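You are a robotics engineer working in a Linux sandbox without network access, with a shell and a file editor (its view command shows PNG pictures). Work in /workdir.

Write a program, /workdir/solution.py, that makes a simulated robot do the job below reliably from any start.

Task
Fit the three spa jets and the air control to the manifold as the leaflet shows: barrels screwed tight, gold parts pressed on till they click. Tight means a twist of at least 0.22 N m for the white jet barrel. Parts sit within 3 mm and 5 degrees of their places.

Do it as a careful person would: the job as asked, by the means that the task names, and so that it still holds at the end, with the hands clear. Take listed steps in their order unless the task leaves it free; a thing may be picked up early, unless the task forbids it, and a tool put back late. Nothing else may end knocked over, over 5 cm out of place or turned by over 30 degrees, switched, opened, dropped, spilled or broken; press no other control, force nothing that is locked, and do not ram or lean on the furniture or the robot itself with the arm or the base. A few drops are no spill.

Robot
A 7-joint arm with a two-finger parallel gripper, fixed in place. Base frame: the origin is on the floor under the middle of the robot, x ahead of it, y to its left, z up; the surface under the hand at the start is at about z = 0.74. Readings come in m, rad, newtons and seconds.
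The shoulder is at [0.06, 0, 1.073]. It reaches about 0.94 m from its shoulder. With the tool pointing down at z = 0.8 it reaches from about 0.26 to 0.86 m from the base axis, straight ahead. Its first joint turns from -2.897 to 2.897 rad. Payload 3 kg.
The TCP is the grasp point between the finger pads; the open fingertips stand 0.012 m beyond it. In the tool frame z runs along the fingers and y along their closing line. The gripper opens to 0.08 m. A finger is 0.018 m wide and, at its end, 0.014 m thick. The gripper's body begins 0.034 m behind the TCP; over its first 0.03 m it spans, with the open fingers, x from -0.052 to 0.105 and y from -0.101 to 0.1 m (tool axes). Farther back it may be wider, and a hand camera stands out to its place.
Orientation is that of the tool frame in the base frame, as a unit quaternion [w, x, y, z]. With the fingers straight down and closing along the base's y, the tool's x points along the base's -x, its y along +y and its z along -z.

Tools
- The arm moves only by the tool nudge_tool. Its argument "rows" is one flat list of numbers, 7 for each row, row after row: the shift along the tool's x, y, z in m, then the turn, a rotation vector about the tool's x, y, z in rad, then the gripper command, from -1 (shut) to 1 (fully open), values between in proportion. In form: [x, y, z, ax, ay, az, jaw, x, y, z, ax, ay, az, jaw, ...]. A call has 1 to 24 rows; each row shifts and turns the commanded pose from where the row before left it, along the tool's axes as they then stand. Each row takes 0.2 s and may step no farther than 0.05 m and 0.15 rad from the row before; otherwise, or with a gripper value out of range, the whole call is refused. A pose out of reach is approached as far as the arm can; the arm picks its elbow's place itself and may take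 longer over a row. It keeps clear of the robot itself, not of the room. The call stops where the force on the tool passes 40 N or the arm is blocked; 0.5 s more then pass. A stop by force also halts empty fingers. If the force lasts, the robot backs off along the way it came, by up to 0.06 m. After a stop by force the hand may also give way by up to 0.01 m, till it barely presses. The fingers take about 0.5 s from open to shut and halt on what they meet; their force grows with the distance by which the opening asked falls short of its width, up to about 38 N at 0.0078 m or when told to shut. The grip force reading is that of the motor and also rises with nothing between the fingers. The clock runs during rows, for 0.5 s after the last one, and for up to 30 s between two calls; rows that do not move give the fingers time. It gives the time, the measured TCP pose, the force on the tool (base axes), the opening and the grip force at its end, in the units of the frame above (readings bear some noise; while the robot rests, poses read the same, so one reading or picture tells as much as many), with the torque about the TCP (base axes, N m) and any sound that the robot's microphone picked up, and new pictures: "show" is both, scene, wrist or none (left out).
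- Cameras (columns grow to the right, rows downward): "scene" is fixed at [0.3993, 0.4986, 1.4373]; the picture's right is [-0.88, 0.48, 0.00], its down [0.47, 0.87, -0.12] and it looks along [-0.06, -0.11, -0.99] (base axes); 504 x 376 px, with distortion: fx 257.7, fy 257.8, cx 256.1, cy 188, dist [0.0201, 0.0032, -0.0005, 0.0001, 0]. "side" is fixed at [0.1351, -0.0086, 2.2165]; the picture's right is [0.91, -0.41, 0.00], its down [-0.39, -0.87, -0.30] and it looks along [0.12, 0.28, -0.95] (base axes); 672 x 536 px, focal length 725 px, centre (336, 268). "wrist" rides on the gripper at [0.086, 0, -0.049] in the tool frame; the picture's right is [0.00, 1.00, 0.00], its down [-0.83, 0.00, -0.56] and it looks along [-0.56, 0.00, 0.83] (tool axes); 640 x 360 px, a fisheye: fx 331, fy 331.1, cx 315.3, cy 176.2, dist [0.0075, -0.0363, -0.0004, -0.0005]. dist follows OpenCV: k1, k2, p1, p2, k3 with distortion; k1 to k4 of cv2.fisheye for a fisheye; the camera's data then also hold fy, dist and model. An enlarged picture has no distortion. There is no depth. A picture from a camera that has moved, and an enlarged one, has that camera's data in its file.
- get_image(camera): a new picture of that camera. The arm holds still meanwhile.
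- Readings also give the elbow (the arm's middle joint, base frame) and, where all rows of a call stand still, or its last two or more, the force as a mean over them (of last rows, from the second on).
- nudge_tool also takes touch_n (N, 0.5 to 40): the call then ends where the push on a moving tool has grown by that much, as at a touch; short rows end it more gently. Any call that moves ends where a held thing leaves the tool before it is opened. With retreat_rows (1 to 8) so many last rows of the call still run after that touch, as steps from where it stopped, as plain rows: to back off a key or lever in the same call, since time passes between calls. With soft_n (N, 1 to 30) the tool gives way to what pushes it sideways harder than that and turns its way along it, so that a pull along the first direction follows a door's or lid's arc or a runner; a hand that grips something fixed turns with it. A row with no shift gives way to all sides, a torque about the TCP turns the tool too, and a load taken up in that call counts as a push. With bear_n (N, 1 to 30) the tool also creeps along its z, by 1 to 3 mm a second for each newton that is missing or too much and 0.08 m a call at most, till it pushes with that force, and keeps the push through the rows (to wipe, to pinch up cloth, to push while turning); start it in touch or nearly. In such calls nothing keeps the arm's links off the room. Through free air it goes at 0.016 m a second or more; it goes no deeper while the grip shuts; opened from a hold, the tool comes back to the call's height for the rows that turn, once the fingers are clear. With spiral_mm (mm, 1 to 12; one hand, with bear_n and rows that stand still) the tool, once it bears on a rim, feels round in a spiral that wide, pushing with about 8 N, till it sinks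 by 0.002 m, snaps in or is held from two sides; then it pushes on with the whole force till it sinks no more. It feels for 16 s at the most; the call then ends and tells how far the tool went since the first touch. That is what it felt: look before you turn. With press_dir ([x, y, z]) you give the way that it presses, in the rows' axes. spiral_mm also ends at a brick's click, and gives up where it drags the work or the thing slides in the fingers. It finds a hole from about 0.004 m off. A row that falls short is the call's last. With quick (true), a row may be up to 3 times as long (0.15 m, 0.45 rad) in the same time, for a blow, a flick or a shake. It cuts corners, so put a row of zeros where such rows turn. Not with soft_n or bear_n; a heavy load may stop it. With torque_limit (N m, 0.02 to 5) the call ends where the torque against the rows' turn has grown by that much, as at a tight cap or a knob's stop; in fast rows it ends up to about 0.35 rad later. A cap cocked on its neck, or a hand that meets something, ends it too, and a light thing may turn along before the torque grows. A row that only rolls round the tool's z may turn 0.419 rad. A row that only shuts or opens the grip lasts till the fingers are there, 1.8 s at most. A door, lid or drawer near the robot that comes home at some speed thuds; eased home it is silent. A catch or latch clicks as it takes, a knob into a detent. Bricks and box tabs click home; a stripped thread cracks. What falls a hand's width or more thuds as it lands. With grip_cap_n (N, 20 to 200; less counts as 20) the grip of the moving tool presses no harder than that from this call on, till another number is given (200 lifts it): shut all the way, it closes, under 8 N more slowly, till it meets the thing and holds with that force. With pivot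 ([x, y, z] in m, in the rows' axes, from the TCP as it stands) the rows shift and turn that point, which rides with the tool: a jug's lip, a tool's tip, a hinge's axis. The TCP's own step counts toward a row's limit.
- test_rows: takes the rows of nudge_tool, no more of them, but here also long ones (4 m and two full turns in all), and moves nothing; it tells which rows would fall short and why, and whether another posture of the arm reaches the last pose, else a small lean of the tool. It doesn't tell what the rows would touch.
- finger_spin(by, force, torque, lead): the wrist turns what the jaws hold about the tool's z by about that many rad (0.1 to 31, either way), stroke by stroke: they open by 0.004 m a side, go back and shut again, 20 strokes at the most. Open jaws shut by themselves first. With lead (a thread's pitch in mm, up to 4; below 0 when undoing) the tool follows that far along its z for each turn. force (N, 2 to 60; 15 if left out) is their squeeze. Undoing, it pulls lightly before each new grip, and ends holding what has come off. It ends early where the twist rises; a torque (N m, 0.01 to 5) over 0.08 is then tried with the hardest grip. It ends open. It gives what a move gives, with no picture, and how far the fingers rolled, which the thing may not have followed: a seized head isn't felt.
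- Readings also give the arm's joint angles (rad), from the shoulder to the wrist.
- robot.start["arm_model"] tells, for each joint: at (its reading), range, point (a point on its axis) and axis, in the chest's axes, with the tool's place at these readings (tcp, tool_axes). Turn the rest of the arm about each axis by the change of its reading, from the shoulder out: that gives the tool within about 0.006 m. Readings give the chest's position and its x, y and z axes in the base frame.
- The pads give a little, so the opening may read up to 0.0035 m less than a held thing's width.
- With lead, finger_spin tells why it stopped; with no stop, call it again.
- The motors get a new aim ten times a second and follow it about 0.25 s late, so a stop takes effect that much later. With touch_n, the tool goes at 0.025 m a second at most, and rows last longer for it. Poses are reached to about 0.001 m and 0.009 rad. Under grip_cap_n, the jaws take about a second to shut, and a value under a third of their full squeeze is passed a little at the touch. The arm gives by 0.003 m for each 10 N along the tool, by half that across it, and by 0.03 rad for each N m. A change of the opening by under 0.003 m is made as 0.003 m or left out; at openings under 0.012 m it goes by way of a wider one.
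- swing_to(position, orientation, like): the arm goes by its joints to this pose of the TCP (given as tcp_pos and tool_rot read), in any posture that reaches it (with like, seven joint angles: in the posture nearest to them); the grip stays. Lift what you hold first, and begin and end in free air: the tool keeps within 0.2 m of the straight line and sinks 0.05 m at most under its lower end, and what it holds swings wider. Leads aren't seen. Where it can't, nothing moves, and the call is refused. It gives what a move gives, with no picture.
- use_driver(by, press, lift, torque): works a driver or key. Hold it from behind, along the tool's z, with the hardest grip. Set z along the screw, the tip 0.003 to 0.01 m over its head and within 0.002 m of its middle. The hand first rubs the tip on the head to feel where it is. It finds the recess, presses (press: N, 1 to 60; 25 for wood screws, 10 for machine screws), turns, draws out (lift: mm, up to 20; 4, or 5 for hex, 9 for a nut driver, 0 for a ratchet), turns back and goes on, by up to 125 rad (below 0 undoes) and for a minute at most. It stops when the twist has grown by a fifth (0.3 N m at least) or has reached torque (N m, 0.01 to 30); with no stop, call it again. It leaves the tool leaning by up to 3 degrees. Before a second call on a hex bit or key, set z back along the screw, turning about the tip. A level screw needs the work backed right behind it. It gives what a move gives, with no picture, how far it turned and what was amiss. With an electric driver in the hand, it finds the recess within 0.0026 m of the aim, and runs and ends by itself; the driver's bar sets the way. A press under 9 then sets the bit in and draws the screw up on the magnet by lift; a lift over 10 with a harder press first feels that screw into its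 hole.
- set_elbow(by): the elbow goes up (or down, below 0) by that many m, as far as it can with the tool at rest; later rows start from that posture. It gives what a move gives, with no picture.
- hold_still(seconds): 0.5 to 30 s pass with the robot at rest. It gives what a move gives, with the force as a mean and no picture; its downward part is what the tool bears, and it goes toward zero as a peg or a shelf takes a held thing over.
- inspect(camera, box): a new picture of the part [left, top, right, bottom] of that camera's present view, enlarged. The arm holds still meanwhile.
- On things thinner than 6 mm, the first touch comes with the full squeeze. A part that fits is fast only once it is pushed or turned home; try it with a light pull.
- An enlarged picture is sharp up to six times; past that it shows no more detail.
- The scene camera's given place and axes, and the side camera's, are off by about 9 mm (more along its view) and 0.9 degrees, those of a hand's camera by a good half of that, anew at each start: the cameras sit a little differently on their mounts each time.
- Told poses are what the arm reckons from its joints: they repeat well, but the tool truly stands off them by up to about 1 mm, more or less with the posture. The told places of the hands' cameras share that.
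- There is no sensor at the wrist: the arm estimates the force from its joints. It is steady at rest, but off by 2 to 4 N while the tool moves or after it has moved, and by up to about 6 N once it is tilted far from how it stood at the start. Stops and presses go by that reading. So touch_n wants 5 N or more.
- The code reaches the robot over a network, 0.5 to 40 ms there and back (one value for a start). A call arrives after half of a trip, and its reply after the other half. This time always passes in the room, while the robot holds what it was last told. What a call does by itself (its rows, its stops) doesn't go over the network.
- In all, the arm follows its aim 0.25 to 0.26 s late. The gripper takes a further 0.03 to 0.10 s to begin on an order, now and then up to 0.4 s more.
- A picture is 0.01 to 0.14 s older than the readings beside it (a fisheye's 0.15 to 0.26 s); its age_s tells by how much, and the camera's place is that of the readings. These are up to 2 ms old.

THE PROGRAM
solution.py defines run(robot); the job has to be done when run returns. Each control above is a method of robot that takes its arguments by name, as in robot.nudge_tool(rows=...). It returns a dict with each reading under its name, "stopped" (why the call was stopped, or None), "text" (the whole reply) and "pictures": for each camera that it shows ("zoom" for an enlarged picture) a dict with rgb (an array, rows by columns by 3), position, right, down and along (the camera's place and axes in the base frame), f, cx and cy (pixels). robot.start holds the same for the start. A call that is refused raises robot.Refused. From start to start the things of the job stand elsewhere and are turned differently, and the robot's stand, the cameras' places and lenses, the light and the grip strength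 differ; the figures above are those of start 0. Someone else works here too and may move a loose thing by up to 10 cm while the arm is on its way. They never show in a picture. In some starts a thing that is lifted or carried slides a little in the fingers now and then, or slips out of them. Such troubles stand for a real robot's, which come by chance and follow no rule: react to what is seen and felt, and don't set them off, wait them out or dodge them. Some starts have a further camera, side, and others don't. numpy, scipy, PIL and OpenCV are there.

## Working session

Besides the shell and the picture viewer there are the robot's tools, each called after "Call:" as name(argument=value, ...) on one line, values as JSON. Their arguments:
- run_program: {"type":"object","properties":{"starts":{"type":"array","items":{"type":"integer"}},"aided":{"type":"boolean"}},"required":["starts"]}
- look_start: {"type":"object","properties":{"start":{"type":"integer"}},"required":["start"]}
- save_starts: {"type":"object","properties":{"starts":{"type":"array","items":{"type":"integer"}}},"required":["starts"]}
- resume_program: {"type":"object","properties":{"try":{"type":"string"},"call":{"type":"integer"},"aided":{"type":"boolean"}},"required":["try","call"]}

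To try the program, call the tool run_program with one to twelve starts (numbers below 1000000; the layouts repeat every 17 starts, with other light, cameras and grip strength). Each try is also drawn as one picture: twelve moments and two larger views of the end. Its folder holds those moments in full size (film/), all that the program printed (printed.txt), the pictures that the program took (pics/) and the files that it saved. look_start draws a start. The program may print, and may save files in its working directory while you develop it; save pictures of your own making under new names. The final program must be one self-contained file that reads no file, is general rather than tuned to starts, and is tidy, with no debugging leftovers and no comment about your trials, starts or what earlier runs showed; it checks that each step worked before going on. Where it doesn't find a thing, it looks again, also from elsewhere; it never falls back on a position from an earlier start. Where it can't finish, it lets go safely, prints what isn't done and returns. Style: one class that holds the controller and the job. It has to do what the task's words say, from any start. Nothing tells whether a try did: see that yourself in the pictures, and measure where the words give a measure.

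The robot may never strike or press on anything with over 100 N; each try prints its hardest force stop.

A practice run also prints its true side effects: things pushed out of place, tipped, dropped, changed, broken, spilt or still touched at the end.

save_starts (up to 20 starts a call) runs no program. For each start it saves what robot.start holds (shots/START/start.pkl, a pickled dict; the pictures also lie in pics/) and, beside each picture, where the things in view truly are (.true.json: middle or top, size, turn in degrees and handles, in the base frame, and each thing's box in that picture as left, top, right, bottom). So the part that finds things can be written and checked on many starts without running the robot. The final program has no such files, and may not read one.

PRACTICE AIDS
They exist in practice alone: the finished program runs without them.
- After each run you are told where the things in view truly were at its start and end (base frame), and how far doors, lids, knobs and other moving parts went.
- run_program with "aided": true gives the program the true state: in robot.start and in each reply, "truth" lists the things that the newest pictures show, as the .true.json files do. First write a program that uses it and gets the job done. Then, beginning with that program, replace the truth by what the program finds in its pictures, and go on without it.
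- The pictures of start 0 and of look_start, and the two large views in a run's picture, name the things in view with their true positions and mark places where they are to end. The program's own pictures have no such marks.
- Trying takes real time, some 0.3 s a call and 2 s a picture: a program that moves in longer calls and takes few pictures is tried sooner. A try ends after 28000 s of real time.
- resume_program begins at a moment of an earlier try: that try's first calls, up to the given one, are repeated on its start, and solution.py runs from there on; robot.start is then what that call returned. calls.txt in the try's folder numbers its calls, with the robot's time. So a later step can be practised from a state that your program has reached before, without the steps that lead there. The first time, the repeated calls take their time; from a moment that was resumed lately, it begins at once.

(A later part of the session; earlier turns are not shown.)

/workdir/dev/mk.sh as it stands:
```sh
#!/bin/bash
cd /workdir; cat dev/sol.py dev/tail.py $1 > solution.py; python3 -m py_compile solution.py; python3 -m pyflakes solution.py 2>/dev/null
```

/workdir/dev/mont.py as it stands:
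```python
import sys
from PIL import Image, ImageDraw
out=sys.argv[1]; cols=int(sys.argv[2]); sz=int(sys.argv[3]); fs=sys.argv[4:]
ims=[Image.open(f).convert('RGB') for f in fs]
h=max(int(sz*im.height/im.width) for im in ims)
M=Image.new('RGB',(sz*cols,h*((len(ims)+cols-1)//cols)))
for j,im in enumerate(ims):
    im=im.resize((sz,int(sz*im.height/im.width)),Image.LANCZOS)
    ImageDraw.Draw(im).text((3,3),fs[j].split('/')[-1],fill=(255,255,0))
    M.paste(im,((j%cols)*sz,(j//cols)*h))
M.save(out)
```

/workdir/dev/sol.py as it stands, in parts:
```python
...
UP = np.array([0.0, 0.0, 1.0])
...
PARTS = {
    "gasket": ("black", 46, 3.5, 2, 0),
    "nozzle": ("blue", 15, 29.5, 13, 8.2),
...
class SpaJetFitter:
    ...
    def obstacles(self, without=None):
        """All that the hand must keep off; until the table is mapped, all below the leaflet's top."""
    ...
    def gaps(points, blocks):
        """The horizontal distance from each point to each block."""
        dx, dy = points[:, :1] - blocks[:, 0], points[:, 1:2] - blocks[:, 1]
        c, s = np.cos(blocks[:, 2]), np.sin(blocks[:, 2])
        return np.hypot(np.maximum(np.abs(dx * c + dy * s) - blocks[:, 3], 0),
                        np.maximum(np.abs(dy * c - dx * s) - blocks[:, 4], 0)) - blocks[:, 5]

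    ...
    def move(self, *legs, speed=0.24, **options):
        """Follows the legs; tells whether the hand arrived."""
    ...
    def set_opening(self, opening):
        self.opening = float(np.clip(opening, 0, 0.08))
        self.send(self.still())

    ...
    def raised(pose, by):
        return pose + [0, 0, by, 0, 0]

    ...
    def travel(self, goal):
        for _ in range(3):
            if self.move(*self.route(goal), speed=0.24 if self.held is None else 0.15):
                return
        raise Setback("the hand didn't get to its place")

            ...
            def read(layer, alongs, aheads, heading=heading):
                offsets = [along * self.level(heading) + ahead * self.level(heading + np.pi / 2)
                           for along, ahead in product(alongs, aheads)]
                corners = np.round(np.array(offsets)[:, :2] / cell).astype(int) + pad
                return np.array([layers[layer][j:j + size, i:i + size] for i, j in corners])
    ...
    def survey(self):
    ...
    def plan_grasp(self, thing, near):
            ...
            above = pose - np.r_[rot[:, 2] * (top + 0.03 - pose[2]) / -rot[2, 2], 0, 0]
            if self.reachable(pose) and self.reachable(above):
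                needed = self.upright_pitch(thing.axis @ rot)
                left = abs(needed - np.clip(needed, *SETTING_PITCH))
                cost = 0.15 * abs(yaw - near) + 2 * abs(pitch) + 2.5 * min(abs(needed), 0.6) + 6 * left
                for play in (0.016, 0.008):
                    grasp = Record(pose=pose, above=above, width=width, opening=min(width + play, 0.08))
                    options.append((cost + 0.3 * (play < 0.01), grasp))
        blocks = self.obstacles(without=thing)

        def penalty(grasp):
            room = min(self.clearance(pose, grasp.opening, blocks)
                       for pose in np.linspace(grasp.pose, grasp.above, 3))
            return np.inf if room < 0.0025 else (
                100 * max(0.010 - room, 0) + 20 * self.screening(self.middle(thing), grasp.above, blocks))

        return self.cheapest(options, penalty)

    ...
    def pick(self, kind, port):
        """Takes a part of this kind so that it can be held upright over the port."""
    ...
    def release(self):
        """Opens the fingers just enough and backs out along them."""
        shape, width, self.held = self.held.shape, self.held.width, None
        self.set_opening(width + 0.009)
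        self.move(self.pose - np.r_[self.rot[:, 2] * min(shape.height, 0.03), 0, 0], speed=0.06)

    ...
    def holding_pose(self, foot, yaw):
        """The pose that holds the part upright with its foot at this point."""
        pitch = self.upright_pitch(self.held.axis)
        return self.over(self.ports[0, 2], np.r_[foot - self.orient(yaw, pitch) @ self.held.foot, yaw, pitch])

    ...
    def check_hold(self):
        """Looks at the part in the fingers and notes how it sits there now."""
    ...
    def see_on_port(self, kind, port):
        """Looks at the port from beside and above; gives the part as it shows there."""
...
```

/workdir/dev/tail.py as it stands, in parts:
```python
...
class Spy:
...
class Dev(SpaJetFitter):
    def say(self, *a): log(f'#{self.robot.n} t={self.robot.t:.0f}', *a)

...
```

Call:
resume_program(try="016_start0", call=21, aided=true)

```text
start 0: the program ran to its end; ended at 130 s after 77 calls; force stops 1, the hardest at 40 N; side effects: none; picture: runs/019_start0/film.png
truly, at the start (base frame, m): black gasket middle [0.207, 0.348, 0.76], turned -15.0 degrees; blue nozzle middle [0.062, 0.459, 0.754], turned -35.0 degrees; silver ball spout middle [0.665, 0.045, 0.756], turned -129.0 degrees; black gasket middle [0.228, 0.425, 0.76], turned -15.0 degrees; blue nozzle middle [0.431, 0.459, 0.754], turned -23.0 degrees; silver ball spout middle [0.631, -0.072, 0.756], turned -118.0 degrees; black gasket middle [0.248, 0.503, 0.76], turned -15.0 degrees; blue nozzle middle [0.305, 0.612, 0.754], turned 34.0 degrees; silver ball spout middle [0.547, 0.434, 0.756], turned -144.0 degrees; red air spool middle [0.773, 0.301, 0.76], turned 47.0 degrees; white jet barrel middle [0.097, 0.676, 0.763], turned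 -88.0 degrees; gold face ring middle [0.354, 0.234, 0.752], turned 128.0 degrees; white jet barrel middle [0.003, 0.575, 0.763], turned -66.0 degrees; gold face ring middle [0.467, 0.166, 0.752], turned -51.0 degrees; white jet barrel middle [0.152, 0.759, 0.763], turned -80.0 degrees; gold face ring middle [0.783, 0.158, 0.752], turned 145.0 degrees
truly, at the end (base frame, m): black gasket middle [0.207, 0.348, 0.76], turned -15.0 degrees; blue nozzle middle [0.062, 0.459, 0.754], turned -35.0 degrees; silver ball spout middle [0.665, 0.045, 0.756], turned -129.0 degrees; black gasket middle [0.227, 0.426, 0.76], turned -22.0 degrees; blue nozzle middle [0.431, 0.459, 0.754], turned -23.0 degrees; silver ball spout middle [0.631, -0.072, 0.756], turned -118.0 degrees; black gasket middle [0.249, 0.502, 0.76], turned -21.0 degrees; blue nozzle middle [0.305, 0.612, 0.754], turned 34.0 degrees; silver ball spout middle [0.547, 0.434, 0.756], turned -144.0 degrees; red air spool middle [0.773, 0.301, 0.76], turned 47.0 degrees; white jet barrel middle [0.097, 0.676, 0.763], turned -88.0 degrees; gold face ring middle [0.354, 0.234, 0.752], turned 128.0 degrees; white jet barrel middle [0.003, 0.575, 0.763], turned -66.0 degrees; gold face ring middle [0.467, 0.166, 0.752], turned -51.0 degrees; white jet barrel middle [0.152, 0.759, 0.763], turned -80.0 degrees; gold face ring middle [0.783, 0.158, 0.752], turned 145.0 degrees
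```

```bash
cd /workdir/runs/019_start0; cat log.txt; python3 ../../dev/mont.py /workdir/pics/m.png 6 320 $(ls d*_hand*jpg d*_port*jpg | sort)
```

```text
#26 t=48 up gasket s=0.52 d [-0.6  0.1  0. ] ax [ 0. -0.] true-off [ 0.2 -0.  -0.2] tilt 0
#26 t=48 take gasket [207.4 347.5 759.3] s=0.75 yaw 2.36 pitch 0.00 room 4
#29 t=52 held [-0.2  0.   3.6] w=45.5
#30 t=54 dz 0 0.0455 5.2 [0.2, 0.3, 0.9]
#31 t=54 hand gasket s=0.76 d [0.3 0.1 0.1] ax [0.1 0.1] true-off [-0.6  0.6 -1.3] tilt 0
#32 t=55 dz 0.003 0.0455 6.0 [1.5, 0.0, -0.4]
#33 t=57 dz 0.008 0.0451 5.5 [1.6, -0.7, -0.5]
#34 t=57 hand gasket s=0.87 d [0.1 0.1 4.1] ax [0.2 0.1] true-off [-0.3  0.5 -1.3] tilt 0
   #35 nudge_tool {} ['stopped in row 2: the held thing left the tool; the commanded pose is now the measured one'] F [0.7, -1.3, -0.9]
#36 t=59 dz 0.02 0.0435 0.0 [-1.5, -1.8, -0.7]
#37 t=61 dz 0.06 0.0435 0.0 [-0.4, -0.3, -1.5]
#38 t=61 hand gasket s=0.23 d [-1.1  1.  -7.1] ax [6.3 0.2] true-off [  1.1   0.5 -68. ] tilt 0
#40 t=65 hand gasket s=0.43 d [ 1.1  6.9 -8.9] ax [-13.9   0. ] true-off [-239.    33.4  -81.1] tilt 0
#42 t=68 inserted [ 0.  -0.1  8.7] F [-2.7, 0.2, 4.0]
#43 t=68 hand gasket s=0.52 d [-1.7 -0.6 -6.9] ax [7.  0.5] true-off [-241.9   25.6  -59.8] tilt 0
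#47 t=72 port gasket s=0.35 d [-0.8  0.8 -4.1] ax [ 0.7 -0.8] true-off [-241.9   26.4  -40.1] tilt 0
#51 t=79 up gasket s=0.57 d [-0.7  0.3  0. ] ax [ 0. -0.] true-off [ 0.4 -0.1 -0.2] tilt 0
#51 t=79 take gasket [228.3 424.7 759.2] s=0.74 yaw 2.53 pitch 0.00 room 4
#54 t=83 held [ 0.3 -0.   3.5] w=44.6
#55 t=84 dz 0 0.0446 11.0 [1.1, -2.2, 0.4]
#56 t=84 hand gasket s=0.62 d [-1.  -0.5 -0.7] ax [ 0.5 -1.1] true-off [-0.5 -0.4 -0.9] tilt 3
#57 t=86 dz 0.003 0.0446 10.8 [0.1, -0.5, -0.3]
   #58 nudge_tool {} ['stopped in row 3: the held thing left the tool; the commanded pose is now the measured one'] F [0.4, -3.0, -0.3]
#59 t=87 dz 0.008 0.0444 10.4 [0.4, -2.9, -0.2]
#60 t=87 hand gasket s=0.84 d [-0.3  0.   4.2] ax [0.5 1.3] true-off [-0.9  0.6 -1. ] tilt 1
   #61 nudge_tool {} ['stopped in row 3: the held thing left the tool; the commanded pose is now the measured one'] F [0.0, -1.0, -1.1]
#62 t=90 dz 0.02 0.0416 0.1 [1.0, 0.0, -0.1]
#63 t=92 dz 0.06 0.0416 0.1 [-0.7, -0.5, -0.1]
#64 t=92 hand gasket s=0.26 d [ 0.6  2.6 -9.7] ax [-14.9  -0. ] true-off [ -0.3   4.2 -70.5] tilt 0
#66 t=95 hand gasket s=0.39 d [ -0.4   6.7 -10.4] ax [-13.3   0.5] true-off [-159.7   51.6  -82.7] tilt 0
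#68 t=97 inserted [-0.3  0.4  8.9] F [0.8, -2.5, 5.3]
#69 t=97 hand gasket s=0.58 d [-2.  -0.1 -4.2] ax [14.5 -0.2] true-off [-163.1   45.5  -57.3] tilt 0
#73 t=101 port gasket s=0.37 d [-0.8  1.  -4. ] ax [ 0.8 -1.3] true-off [-163.9   46.4  -40.2] tilt 0
#77 t=108 up gasket s=0.45 d [-0.8  1.   0. ] ax [ 0. -0.] true-off [-0.3 -1.2 -0.2] tilt 0
#77 t=108 take gasket [248.9 502.2 759.7] s=0.82 yaw 2.01 pitch 0.00 room 5
#80 t=112 held [0.1 0.  3.5] w=44.2
#81 t=113 dz 0 0.0442 29.5 [1.2, -1.4, 0.5]
#82 t=113 hand gasket s=0.74 d [ 0.4  0.2 -0.7] ax [-0.   1.9] true-off [ 0.1  0.3 -1.5] tilt 2
#83 t=115 dz 0.003 0.0442 29.6 [2.2, -1.3, 0.9]
   #84 nudge_tool {} ['stopped in row 3: the held thing left the tool; the commanded pose is now the measured one'] F [0.2, -1.4, -0.8]
#85 t=117 dz 0.008 0.0368 2.0 [0.1, -1.7, -0.7]
#86 t=117 hand gasket s=0.43 d [-1.2 -3.3  1.6] ax [-6.5  0.2] true-off [-2.3 -3.  -2.4] tilt 1
#87 t=118 dz 0.02 0.037 3.1 [-0.6, 0.1, -0.9]
#88 t=121 dz 0.06 0.0363 0.0 [0.6, -1.0, 0.7]
#89 t=121 hand gasket s=0.26 d [-1.2  3.5 -6.4] ax [-7.1  0.1] true-off [  3.5   0.2 -67.7] tilt 0
#91 t=123 hand gasket s=0.33 d [-1.2  3.3 11.6] ax [1.  0.8] true-off [-103.5   -8.8  -60.7] tilt 0
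   #93 nudge_tool {'touch_n': 10} ['stops so far: 1, the hardest at 40 N', 'stopped in row 1: the force on the tool passed its limit at 40 N (the readings are from after the stop); the c'] F [0.2, 0.2, 1.8]
#93 t=126 inserted [-0.6 -0.5  9. ] F [0.2, 0.2, 1.8]
#94 t=126 hand gasket s=0.39 d [-2.7 -4.3 -7.4] ax [-4.9  0.4] true-off [-85.5  61.1 -60.7] tilt 0
   #95 nudge_tool {} ['stops so far: 1, the hardest at 40 N'] F [0.0, 0.5, 2.0]
   #96 nudge_tool {} ['stops so far: 1, the hardest at 40 N'] F [0.4, -1.1, 2.3]
   #97 nudge_tool {} ['stops so far: 1, the hardest at 40 N'] F [1.1, -0.3, 1.1]
#98 t=130 port gasket s=0.36 d [-0.6  1.2 -3.4] ax [ 0.6 -1.2] true-off [-84.3  64.3 -40.8] tilt 0
```

View /workdir/pics/m.png

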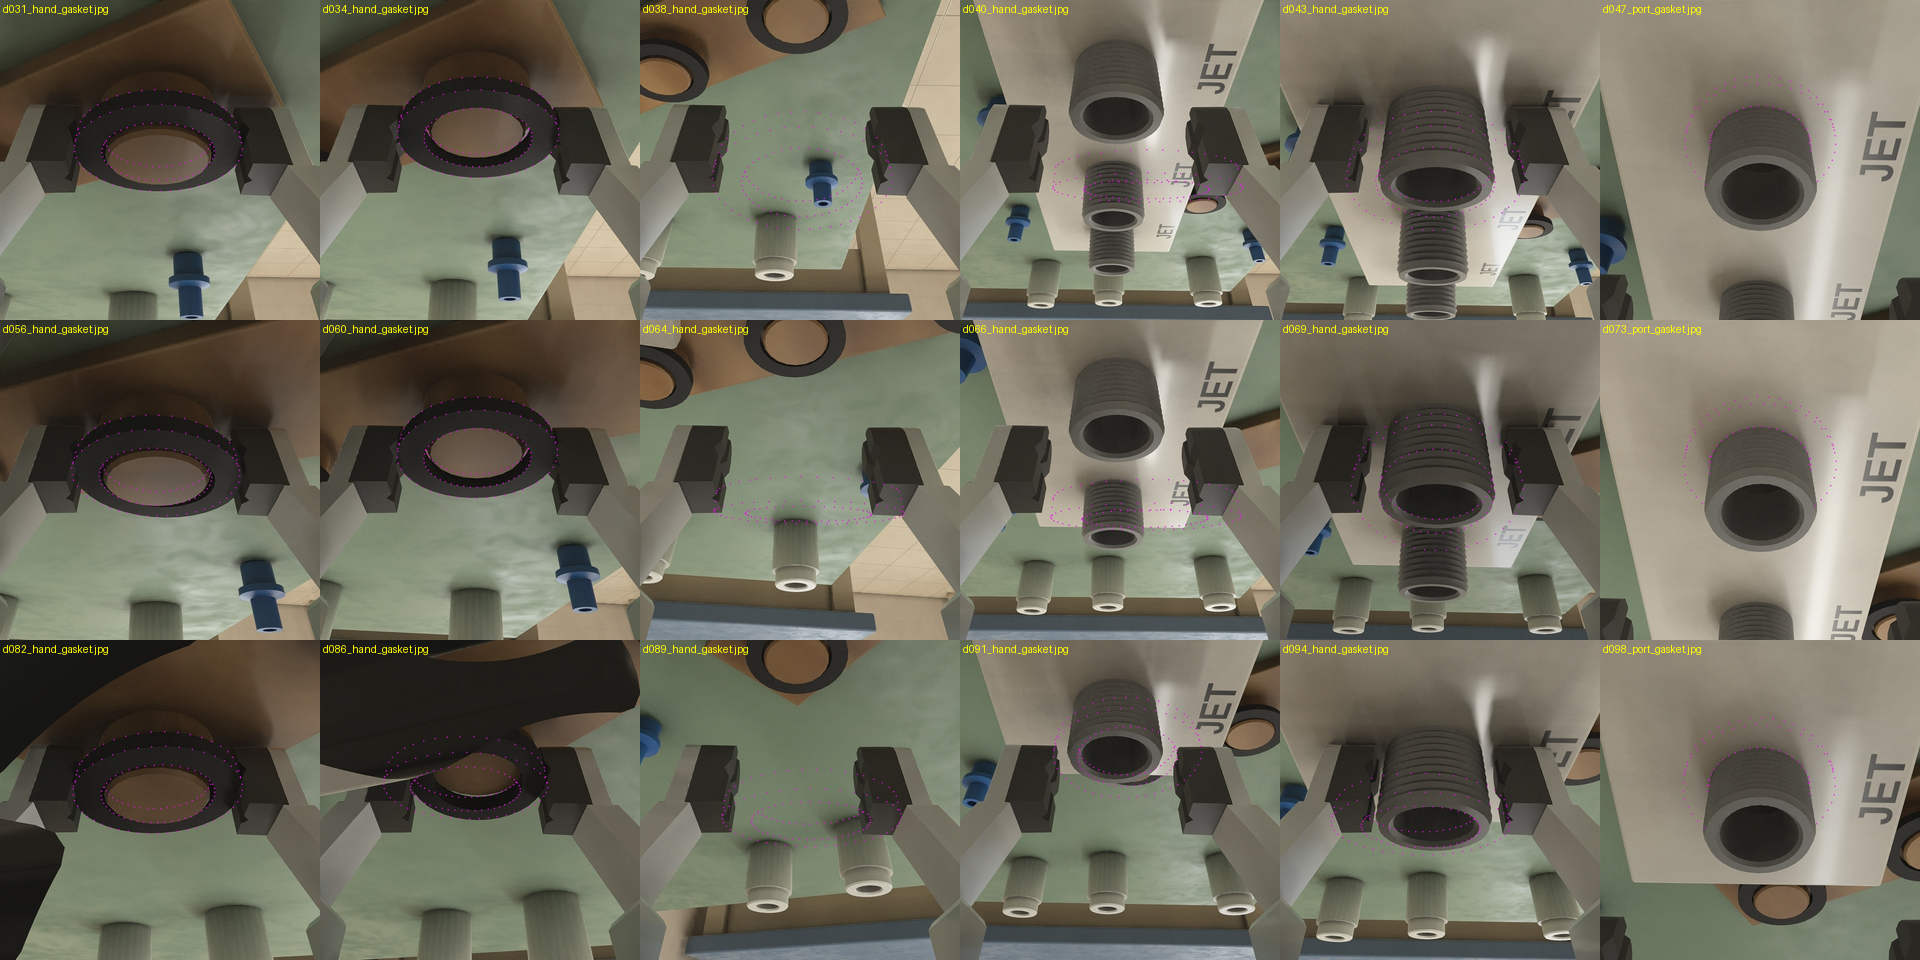

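```bash
cd /workdir; python3 - <<'EOF'
s=open('dev/sol.py').read()
def rep(a,b,n=1):
    global s
    assert s.count(a)==n,(a,s.count(a))
    s=s.replace(a,b)
rep('("black", 46, 3.5, 2, 0)','("black", 46, 2.5, 2, 0)')
rep('''        blocks = self.obstacles(without=thing)

''','''        blocks = self.obstacles(without=thing)
        blocks[self.gaps(thing.foot[None], blocks)[0] <= 0, 6] -= 0.003

''')
open('dev/sol.py','w').write(s)
EOF
cat > dev/x.py <<'EOF'


def run(robot):
    global GASKET_SQUASH
    job = Dev(Spy(robot)); job.survey()
    job.lose_hold = lambda: None
    for port, GASKET_SQUASH in ((1, 0.003), (2, 0.008), (3, 0.046)):
        job.pick('gasket', port)
        base = job.pose.copy()
        job.move(job.raised(base, 0.035), speed=0.1) or job.move(job.raised(base, 0.035), speed=0.1)
        job.say('lifted', job.width, job.robot.last['gripper_force'], job.robot.last['force'])
        job.check_hold()
        job.set_opening(0.040)
        rest = job.ports[port]
        job.travel(job.holding_pose(rest + UP * 0.034, job.heading))
        job.say('hover', job.width, job.robot.last['gripper_force'], job.robot.last['force'])
        job.check_hold()
        job.move(job.holding_pose(rest + UP * 0.018, job.heading), speed=0.02)
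        job.check_hold()
        job.release()
        job.see_on_port('gasket', port)
EOF
dev/mk.sh dev/x.py
```

```text
(no output)
```

Call:
run_program(starts=[1,2,3,4], aided=true)

```text
start 1: the program ran to its end; ended at 124 s after 78 calls; force stops 0; side effects: none; picture: runs/020_start1/film.png
truly, at the start (base frame, m): black gasket middle [0.2, 0.467, 0.76], turned -53.0 degrees; blue nozzle middle [0.084, 0.524, 0.754], turned 55.0 degrees; silver ball spout middle [0.773, 0.064, 0.756], turned 147.0 degrees; black gasket middle [0.264, 0.515, 0.76], turned -53.0 degrees; blue nozzle middle [0.375, 0.273, 0.754], turned -33.0 degrees; silver ball spout middle [0.691, 0.05, 0.756], turned 85.0 degrees; black gasket middle [0.327, 0.563, 0.76], turned -53.0 degrees; blue nozzle middle [0.15, 0.654, 0.754], turned 88.0 degrees; silver ball spout middle [0.696, 0.254, 0.756], turned -73.0 degrees; red air spool middle [0.736, -0.109, 0.76], turned 164.0 degrees; white jet barrel middle [0.317, 0.35, 0.763], turned -107.0 degrees; gold face ring middle [0.562, 0.07, 0.752], turned 161.0 degrees; white jet barrel middle [0.477, 0.471, 0.763], turned -7.0 degrees; gold face ring middle [0.326, 0.224, 0.752], turned 155.0 degrees; white jet barrel middle [0.027, 0.637, 0.763], turned -173.0 degrees; gold face ring middle [0.608, 0.358, 0.752], turned 142.0 degrees
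truly, at the end (base frame, m): black gasket middle [0.2, 0.468, 0.76], turned -53.0 degrees; blue nozzle middle [0.084, 0.524, 0.754], turned 55.0 degrees; silver ball spout middle [0.773, 0.064, 0.756], turned 147.0 degrees; black gasket middle [0.265, 0.516, 0.76], turned -62.0 degrees; blue nozzle middle [0.375, 0.273, 0.754], turned -33.0 degrees; silver ball spout middle [0.691, 0.05, 0.756], turned 85.0 degrees; black gasket middle [0.329, 0.564, 0.76], turned -52.0 degrees; blue nozzle middle [0.15, 0.654, 0.754], turned 88.0 degrees; silver ball spout middle [0.696, 0.254, 0.756], turned -73.0 degrees; red air spool middle [0.736, -0.109, 0.76], turned 164.0 degrees; white jet barrel middle [0.317, 0.35, 0.763], turned -107.0 degrees; gold face ring middle [0.562, 0.07, 0.752], turned 161.0 degrees; white jet barrel middle [0.477, 0.471, 0.763], turned -7.0 degrees; gold face ring middle [0.326, 0.224, 0.752], turned 155.0 degrees; white jet barrel middle [0.027, 0.637, 0.763], turned -173.0 degrees; gold face ring middle [0.608, 0.358, 0.752], turned 142.0 degrees

start 2: the program ran to its end; ended at 123 s after 77 calls; force stops 0; side effects: none; picture: runs/020_start2/film.png
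truly, at the start (base frame, m): black gasket middle [0.218, 0.488, 0.76], turned -46.0 degrees; blue nozzle middle [0.272, 0.4, 0.754], turned 146.0 degrees; silver ball spout middle [0.668, 0.0, 0.756], turned -32.0 degrees; black gasket middle [0.275, 0.544, 0.76], turned -46.0 degrees; blue nozzle middle [0.388, 0.502, 0.754], turned -66.0 degrees; silver ball spout middle [0.621, 0.285, 0.756], turned -159.0 degrees; black gasket middle [0.332, 0.6, 0.76], turned -46.0 degrees; blue nozzle middle [0.127, 0.368, 0.754], turned 70.0 degrees; silver ball spout middle [0.426, 0.454, 0.756], turned -127.0 degrees; red air spool middle [0.702, 0.29, 0.76], turned 14.0 degrees; white jet barrel middle [0.294, 0.734, 0.763], turned 74.0 degrees; gold face ring middle [0.506, 0.065, 0.752], turned 56.0 degrees; white jet barrel middle [0.306, 0.248, 0.763], turned -92.0 degrees; gold face ring middle [0.749, 0.07, 0.752], turned -16.0 degrees; white jet barrel middle [0.094, 0.553, 0.763], turned 67.0 degrees; gold face ring middle [0.48, 0.392, 0.752], turned -153.0 degrees
truly, at the end (base frame, m): black gasket middle [0.217, 0.488, 0.76], turned -48.0 degrees; blue nozzle middle [0.272, 0.4, 0.754], turned 146.0 degrees; silver ball spout middle [0.668, 0.0, 0.756], turned -32.0 degrees; black gasket middle [0.273, 0.544, 0.76], turned -35.0 degrees; blue nozzle middle [0.388, 0.502, 0.754], turned -66.0 degrees; silver ball spout middle [0.621, 0.285, 0.756], turned -159.0 degrees; black gasket middle [0.331, 0.6, 0.76], turned -46.0 degrees; blue nozzle middle [0.127, 0.368, 0.754], turned 70.0 degrees; silver ball spout middle [0.426, 0.454, 0.756], turned -127.0 degrees; red air spool middle [0.702, 0.29, 0.76], turned 14.0 degrees; white jet barrel middle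 [0.294, 0.734, 0.763], turned 74.0 degrees; gold face ring middle [0.506, 0.065, 0.752], turned 56.0 degrees; white jet barrel middle [0.306, 0.248, 0.763], turned -92.0 degrees; gold face ring middle [0.749, 0.07, 0.752], turned -16.0 degrees; white jet barrel middle [0.094, 0.553, 0.763], turned 67.0 degrees; gold face ring middle [0.48, 0.392, 0.752], turned -153.0 degrees

start 3: the program ran to its end; ended at 119 s after 78 calls; force stops 0; side effects: none; picture: runs/020_start3/film.png
truly, at the start (base frame, m): black gasket middle [0.156, 0.683, 0.76], turned -77.0 degrees; blue nozzle middle [0.137, 0.803, 0.754], turned -143.0 degrees; silver ball spout middle [0.547, 0.113, 0.756], turned -139.0 degrees; black gasket middle [0.234, 0.702, 0.76], turned -77.0 degrees; blue nozzle middle [0.298, 0.52, 0.754], turned -1.0 degrees; silver ball spout middle [0.461, 0.221, 0.756], turned 134.0 degrees; black gasket middle [0.312, 0.72, 0.76], turned -77.0 degrees; blue nozzle middle [0.388, 0.434, 0.754], turned -125.0 degrees; silver ball spout middle [0.358, 0.393, 0.756], turned 122.0 degrees; red air spool middle [0.555, 0.283, 0.76], turned -117.0 degrees; white jet barrel middle [0.038, 0.753, 0.763], turned 163.0 degrees; gold face ring middle [0.727, 0.164, 0.752], turned -166.0 degrees; white jet barrel middle [0.07, 0.592, 0.763], turned -87.0 degrees; gold face ring middle [0.57, 0.513, 0.752], turned 173.0 degrees; white jet barrel middle [0.392, 0.656, 0.763], turned -40.0 degrees; gold face ring middle [0.737, 0.43, 0.752], turned -4.0 degrees
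truly, at the end (base frame, m): black gasket middle [0.157, 0.683, 0.76], turned -77.0 degrees; blue nozzle middle [0.137, 0.803, 0.754], turned -143.0 degrees; silver ball spout middle [0.547, 0.113, 0.756], turned -139.0 degrees; black gasket middle [0.233, 0.701, 0.76], turned -76.0 degrees; blue nozzle middle [0.298, 0.52, 0.754], turned -1.0 degrees; silver ball spout middle [0.461, 0.221, 0.756], turned 134.0 degrees; black gasket middle [0.312, 0.721, 0.76], turned -88.0 degrees; blue nozzle middle [0.388, 0.434, 0.754], turned -125.0 degrees; silver ball spout middle [0.358, 0.393, 0.756], turned 122.0 degrees; red air spool middle [0.555, 0.283, 0.76], turned -117.0 degrees; white jet barrel middle [0.038, 0.753, 0.763], turned 163.0 degrees; gold face ring middle [0.727, 0.164, 0.752], turned -166.0 degrees; white jet barrel middle [0.07, 0.592, 0.763], turned -87.0 degrees; gold face ring middle [0.57, 0.513, 0.752], turned 173.0 degrees; white jet barrel middle [0.392, 0.656, 0.763], turned -40.0 degrees; gold face ring middle [0.737, 0.43, 0.752], turned -4.0 degrees

start 4: the program ran to its end; ended at 120 s after 77 calls; force stops 0; side effects: none; picture: runs/020_start4/film.png
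truly, at the start (base frame, m): black gasket middle [0.149, 0.538, 0.76], turned -42.0 degrees; blue nozzle middle [0.37, 0.588, 0.754], turned 64.0 degrees; silver ball spout middle [0.521, 0.127, 0.756], turned -97.0 degrees; black gasket middle [0.203, 0.598, 0.76], turned -42.0 degrees; blue nozzle middle [-0.109, 0.615, 0.754], turned 30.0 degrees; silver ball spout middle [0.606, 0.242, 0.756], turned 76.0 degrees; black gasket middle [0.257, 0.657, 0.76], turned -42.0 degrees; blue nozzle middle [0.108, 0.809, 0.754], turned -163.0 degrees; silver ball spout middle [0.741, 0.229, 0.756], turned 26.0 degrees; red air spool middle [0.536, 0.278, 0.76], turned -4.0 degrees; white jet barrel middle [-0.047, 0.653, 0.763], turned -25.0 degrees; gold face ring middle [0.414, 0.465, 0.752], turned 105.0 degrees; white jet barrel middle [0.077, 0.747, 0.763], turned -30.0 degrees; gold face ring middle [0.393, 0.247, 0.752], turned -90.0 degrees; white jet barrel middle [0.024, 0.572, 0.763], turned 179.0 degrees; gold face ring middle [0.656, 0.33, 0.752], turned -88.0 degrees
truly, at the end (base frame, m): black gasket middle [0.152, 0.537, 0.76], turned -38.0 degrees; blue nozzle middle [0.37, 0.588, 0.754], turned 64.0 degrees; silver ball spout middle [0.521, 0.127, 0.756], turned -97.0 degrees; black gasket middle [0.203, 0.597, 0.76], turned -40.0 degrees; blue nozzle middle [-0.109, 0.615, 0.754], turned 30.0 degrees; silver ball spout middle [0.606, 0.242, 0.756], turned 76.0 degrees; black gasket middle [0.249, 0.659, 0.761], turned -48.0 degrees; blue nozzle middle [0.108, 0.809, 0.754], turned -163.0 degrees; silver ball spout middle [0.741, 0.229, 0.756], turned 26.0 degrees; red air spool middle [0.536, 0.278, 0.76], turned -4.0 degrees; white jet barrel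 middle [-0.047, 0.653, 0.763], turned -25.0 degrees; gold face ring middle [0.494, 0.442, 0.752], turned 106.0 degrees; white jet barrel middle [0.077, 0.747, 0.763], turned -30.0 degrees; gold face ring middle [0.393, 0.247, 0.752], turned -90.0 degrees; white jet barrel middle [0.024, 0.572, 0.763], turned 179.0 degrees; gold face ring middle [0.656, 0.33, 0.752], turned -88.0 degrees
```

```bash
cd /workdir/runs; for d in 020_*; do echo $d; grep -v "survey\| up \|take" $d/log.txt | cut -c1-150; done; python3 ../dev/mont.py /workdir/pics/m.png 12 166 $(ls 020_*/d*_hand*jpg 020_*/d*_port*jpg | sort)
```

```text
020_start1
#29 t=64 held [-0.1  0.   2.8] w=45.2
   #30 nudge_tool {} ['stopped in row 3: the held thing left the tool; the commanded pose is now the measured one'] F [-0.1, -0.8, -1.3]
#31 t=66 lifted 0.0421 0.1 [0.1, -0.6, -1.0]
#32 t=66 hand gasket s=0.17 d [-1.3 -0.3 -1.5] ax [ 2.  -0.1] true-off [  0.8  -0.8 -37.1] tilt 0
#34 t=71 hover 0.0394 0.2 [1.0, -1.2, -1.2]
#35 t=71 hand gasket s=0.38 d [-1.1  5.3 -2. ] ax [-14.4  -0.2] true-off [-215.5  233.2  -79.5] tilt 0
#37 t=73 hand gasket s=0.45 d [-1.4 -0.9  5.5] ax [16.  -0.1] true-off [-220.4  228.5  -56.4] tilt 0
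#41 t=77 port gasket s=0.36 d [-0.7  1.2 -4.3] ax [ 0.3 -0.6] true-off [-220.3  228.5  -39.6] tilt 0
#48 t=88 held [-0.  -0.   2.6] w=44.5
   #49 nudge_tool {} ['stopped in row 3: the held thing left the tool; the commanded pose is now the measured one'] F [1.0, -1.6, -1.7]
#50 t=90 lifted 0.0382 0.0 [0.4, -0.8, -2.6]
#51 t=90 hand gasket s=0.24 d [-0.1 -3.7 -4.8] ax [12.5  0.2] true-off [ -0.5  -3.3 -40.6] tilt 0
#53 t=95 hover 0.0382 0.1 [-0.6, -0.8, -1.3]
#54 t=95 hand gasket s=0.39 d [ 0.9  4.3 -5.4] ax [-7.4 -0.3] true-off [-160.3  176.1  -83.1] tilt 0
#56 t=97 hand gasket s=0.45 d [-0.8 -0.7  5.6] ax [15.7 -0.1] true-off [-162.7  171.6  -56.5] tilt 0
#60 t=101 port gasket s=0.33 d [-0.8  0.8 -3.1] ax [ 1.6 -1.8] true-off [-162.4  172.   -40.8] tilt 0
#67 t=112 held [0.  0.  3.1] w=44.1
#68 t=114 lifted 0.0347 34.6 [0.2, -1.1, -2.6]
#69 t=114 hand gasket s=0.40 d [-1.5  2.8  1.9] ax [1.6 0.1] true-off [ 2.1  2.6 -0. ] tilt 0
#71 t=117 hover 0.0398 0.0 [-0.4, 0.0, -0.5]
#72 t=117 hand gasket s=0.30 d [-2.8 -9.6  0.7] ax [-14.6   0.8] true-off [-108.7  105.9  -77.2] tilt 0
#74 t=120 hand gasket s=0.45 d [-1.6 -0.   6.3] ax [16.1  0.1] true-off [-103.   113.2  -56.2] tilt 0
#78 t=124 port gasket s=0.36 d [-1.1  0.7 -4. ] ax [ 1.1 -1.6] true-off [-103.2  113.8  -39.9] tilt 0
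020_start2
#28 t=63 held [-0.1  0.   2.4] w=45.1
   #29 nudge_tool {} ['stopped in row 3: the held thing left the tool; the commanded pose is now the measured one'] F [-0.4, 1.0, -0.4]
#30 t=65 lifted 0.0421 0.0 [-1.0, 0.9, -1.1]
#31 t=65 hand gasket s=0.18 d [-1.   0.3 -0.3] ax [-7.  -0.3] true-off [ -0.8  -0.2 -35.9] tilt 0
#33 t=70 hover 0.0391 0.1 [0.7, 1.1, 0.3]
#34 t=70 hand gasket s=0.41 d [-0.1  3.4 -5.5] ax [-14.   -0.1] true-off [-173.7  225.3  -83.3] tilt 0
#36 t=72 hand gasket s=0.54 d [-0.5  0.8  5.2] ax [14.8  0.2] true-off [-175.4  223.   -56.6] tilt 0
#40 t=76 port gasket s=0.33 d [-0.9  0.7 -4. ] ax [ 1.2 -0.9] true-off [-175.1  222.3  -40. ] tilt 0
#47 t=88 held [0.3 0.  2.1] w=44.4
   #48 nudge_tool {} ['stopped in row 3: the held thing left the tool; the commanded pose is now the measured one'] F [0.1, 0.3, -1.6]
#49 t=90 lifted 0.038 0.0 [-0.4, 0.2, -2.7]
#50 t=90 hand gasket s=0.19 d [-1.8 -3.7 -5.5] ax [-4.1  0.6] true-off [  1.2  -3.7 -41.2] tilt 0
#52 t=94 hover 0.0409 0.1 [0.1, 0.7, 0.2]
#53 t=94 hand gasket s=0.45 d [-1.4  3.6 -4.8] ax [-13.2  -0.2] true-off [-114.   167.8  -82.4] tilt 0
#55 t=96 hand gasket s=0.59 d [-1.8  0.3  4.9] ax [ 8.3 -0.2] true-off [-116.3  164.8  -57.3] tilt 0
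#59 t=100 port gasket s=0.29 d [-0.3  0.8 17.4] ax [ 0.2 -0.3] true-off [-117.4  165.2  -61.4] tilt 0
#66 t=111 held [ 0.  -0.   3.1] w=44.4
#67 t=113 lifted 0.0207 30.8 [0.2, 0.9, -1.3]
#68 t=113 hand gasket s=0.24 d [ 2.8 -5.6  2.1] ax [10.5 -0.3] true-off [-5.2  1.8 -4.3] tilt 2
#70 t=117 hover 0.0398 0.0 [-0.1, 0.6, -0.5]
#71 t=117 hand gasket s=0.27 d [-1.9 -5.5 15.4] ax [1.6 0.3] true-off [-63.1 102.4 -62.2] tilt 0
#73 t=119 hand gasket s=0.56 d [-2.4 -0.4  4.5] ax [ 8.3 -0.1] true-off [-59.3 105.9 -57.4] tilt 0
#77 t=123 port gasket s=0.34 d [-1.2  0.9 -4.7] ax [0. 0.] true-off [-60.  106.2 -39.3] tilt 0
020_start3
#29 t=62 held [0.1 0.  2.1] w=45.6
   #30 nudge_tool {} ['stopped in row 3: the held thing left the tool; the commanded pose is now the measured one'] F [-1.1, -0.9, -1.4]
#31 t=63 lifted 0.0416 0.0 [-0.2, 0.0, -0.7]
#32 t=63 hand gasket s=0.41 d [ 0.9  1.6 10.6] ax [ 0.1 -0.1] true-off [  0.7   1.6 -19.7] tilt 3
#34 t=68 hover 0.0416 0.1 [0.2, -0.5, -2.5]
#35 t=68 hand gasket s=0.38 d [-1.1  3.8 -2.3] ax [-14.2   0.4] true-off [-133.1  259.2  -80.4] tilt 0
#37 t=70 hand gasket s=0.49 d [0.8 0.1 1.2] ax [13.5 -0.4] true-off [-137.5  258.1  -60.8] tilt 0
#41 t=74 port gasket s=0.34 d [-0.8  0.7 -3.8] ax [ 1.2 -1.2] true-off [-135.7  256.6  -40.1] tilt 0
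#48 t=85 held [ 0.1 -0.   3.1] w=44.8
   #49 nudge_tool {} ['stopped in row 3: the held thing left the tool; the commanded pose is now the measured one'] F [0.1, 0.1, -2.5]
#50 t=87 lifted 0.0381 0.2 [-0.3, -0.2, -2.2]
#51 t=87 hand gasket s=0.33 d [-2.3  4.2 -5.6] ax [-12.9   0.3] true-off [  4.3   0.2 -39.1] tilt 8
#53 t=92 hover 0.0381 0.1 [0.2, -0.5, -1.2]
#54 t=92 hand gasket s=0.37 d [  0.7   3.6 -11.2] ax [12.8  0. ] true-off [-77.8 202.2 -89.5] tilt 0
#56 t=94 hand gasket s=0.55 d [-2.4  0.5  5.1] ax [9.  0.1] true-off [-78.  197.8 -57.1] tilt 0
#60 t=98 port gasket s=0.34 d [-0.9  0.7 -3.8] ax [ 0.9 -1.5] true-off [-78.8 198.5 -40.1] tilt 0
#67 t=108 held [ 0.3 -0.   2.8] w=44.3
#68 t=110 lifted 0.0205 31.4 [1.5, -1.3, -1.3]
#69 t=110 hand gasket s=0.26 d [1.9 5.6 4.2] ax [7.2 0.4] true-off [ 2.3  5.6 -5. ] tilt 1
#71 t=114 hover 0.0397 0.0 [-0.8, -2.8, -1.8]
#72 t=114 hand gasket s=0.41 d [-0.2  4.1 -3.6] ax [-14.6  -0.5] true-off [-19.6 145.  -81.5] tilt 0
#74 t=116 hand gasket s=0.58 d [-2.9  0.1  4.2] ax [9.1 0. ] true-off [-19.9 140.7 -57.1] tilt 0
#78 t=119 port gasket s=0.35 d [-0.9  0.6 -3.6] ax [ 1.5 -1.7] true-off [-21.  141.7 -40.3] tilt 0
020_start4
#28 t=61 held [-0.5 -0.   2.2] w=44.4
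   #29 nudge_tool {} ['stopped in row 3: the held thing left the tool; the commanded pose is now the measured one'] F [-0.7, 0.7, 0.1]
#30 t=63 lifted 0.043 0.4 [-0.8, 0.6, 0.3]
#31 t=63 hand gasket s=0.91 d [-2.6 -0.   9.7] ax [1.5 0.3] true-off [-0.8 -1.1 -0.4] tilt 0
#33 t=68 hover 0.0399 0.1 [0.9, -0.5, 2.4]
#34 t=68 hand gasket s=0.34 d [-0.7  4.6 -6.3] ax [-6.3 -0.3] true-off [-225.9  149.8  -84.3] tilt 0
#36 t=70 hand gasket s=0.48 d [-0.9  0.   6. ] ax [15.8  0.1] true-off [-175.3  206.2  -56.2] tilt 0
#40 t=74 port gasket s=0.34 d [-0.7  1.  -3.7] ax [ 0.9 -1. ] true-off [-175.4  206.2  -40.2] tilt 0
#47 t=86 held [-0.5 -0.   2.2] w=44.1
   #48 nudge_tool {} ['stopped in row 3: the held thing left the tool; the commanded pose is now the measured one'] F [0.8, -0.4, 0.5]
#49 t=88 lifted 0.0392 0.1 [1.1, 0.2, 0.6]
#50 t=88 hand gasket s=0.21 d [-0.1  4.5 -4.1] ax [14.3 -0.2] true-off [ -0.7   5.8 -40. ] tilt 0
#52 t=92 hover 0.0392 0.1 [0.0, 1.5, 1.2]
#53 t=92 hand gasket s=0.37 d [-0.2  4.4 -6.9] ax [-7.  -0.4] true-off [-115.4  152.7  -85. ] tilt 0
#55 t=94 hand gasket s=0.36 d [ 0.4 -1.9  1.4] ax [13.2 -0.1] true-off [-120.4  148.5  -60.6] tilt 0
#59 t=98 port gasket s=0.36 d [-0.7  0.8 -3.6] ax [ 1.2 -1.4] true-off [-117.7  148.4  -40.3] tilt 0
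#66 t=109 held [0.3 0.  2. ] w=44.4
#67 t=111 lifted 0.0206 33.6 [1.3, 0.6, -0.6]
#68 t=111 hand gasket s=0.25 d [ 3.8 -2.4  3.3] ax [-0.7  0.3] true-off [-3.   4.4 -2.3] tilt 1
#70 t=114 hover 0.0395 0.1 [0.4, 1.5, 1.8]
#71 t=114 hand gasket s=0.26 d [ 1.2 -6.  11. ] ax [-8.2 -0.2] true-off [-65.4  86.8 -66.8] tilt 0
#73 t=116 hand gasket s=0.41 d [-1.8 -0.4  6.1] ax [16.  -0.2] true-off [-59.5  88.7 -56.2] tilt 0
#77 t=120 port gasket s=0.34 d [-0.7  0.9 -3.6] ax [ 1.  -1.3] true-off [-59.9  89.1 -40.3] tilt 0
```

View /workdir/pics/m.png

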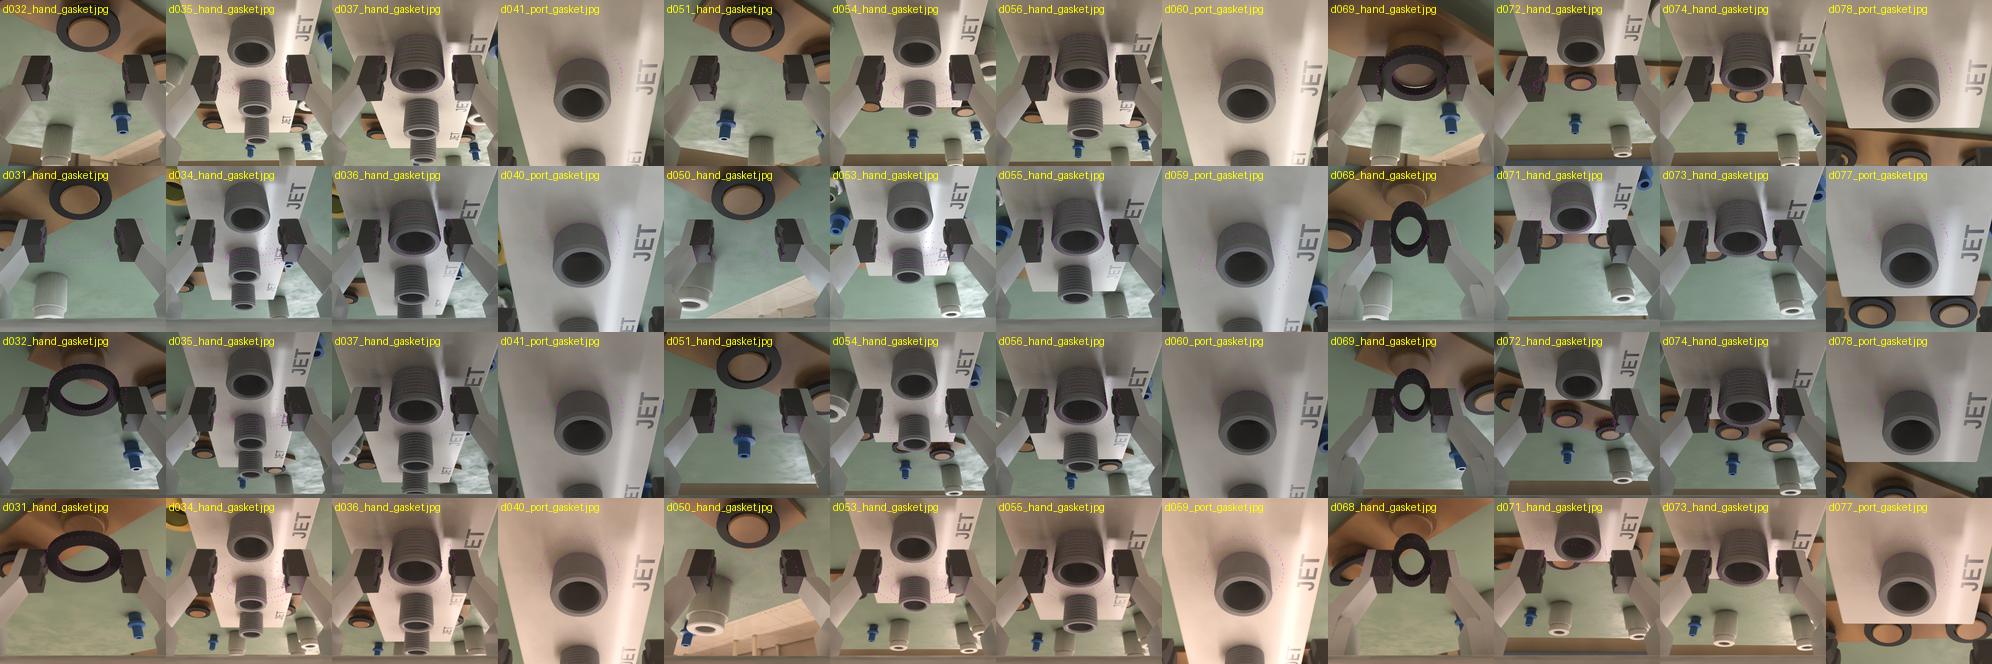

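```bash
cd /workdir/runs; python3 ../dev/mont.py /workdir/pics/m2.png 3 640 020_start1/d069_hand_gasket.jpg 020_start2/d068_hand_gasket.jpg 020_start3/d069_hand_gasket.jpg 020_start4/d068_hand_gasket.jpg 020_start4/d031_hand_gasket.jpg 020_start3/d032_hand_gasket.jpg
```

```text
(no output)
```

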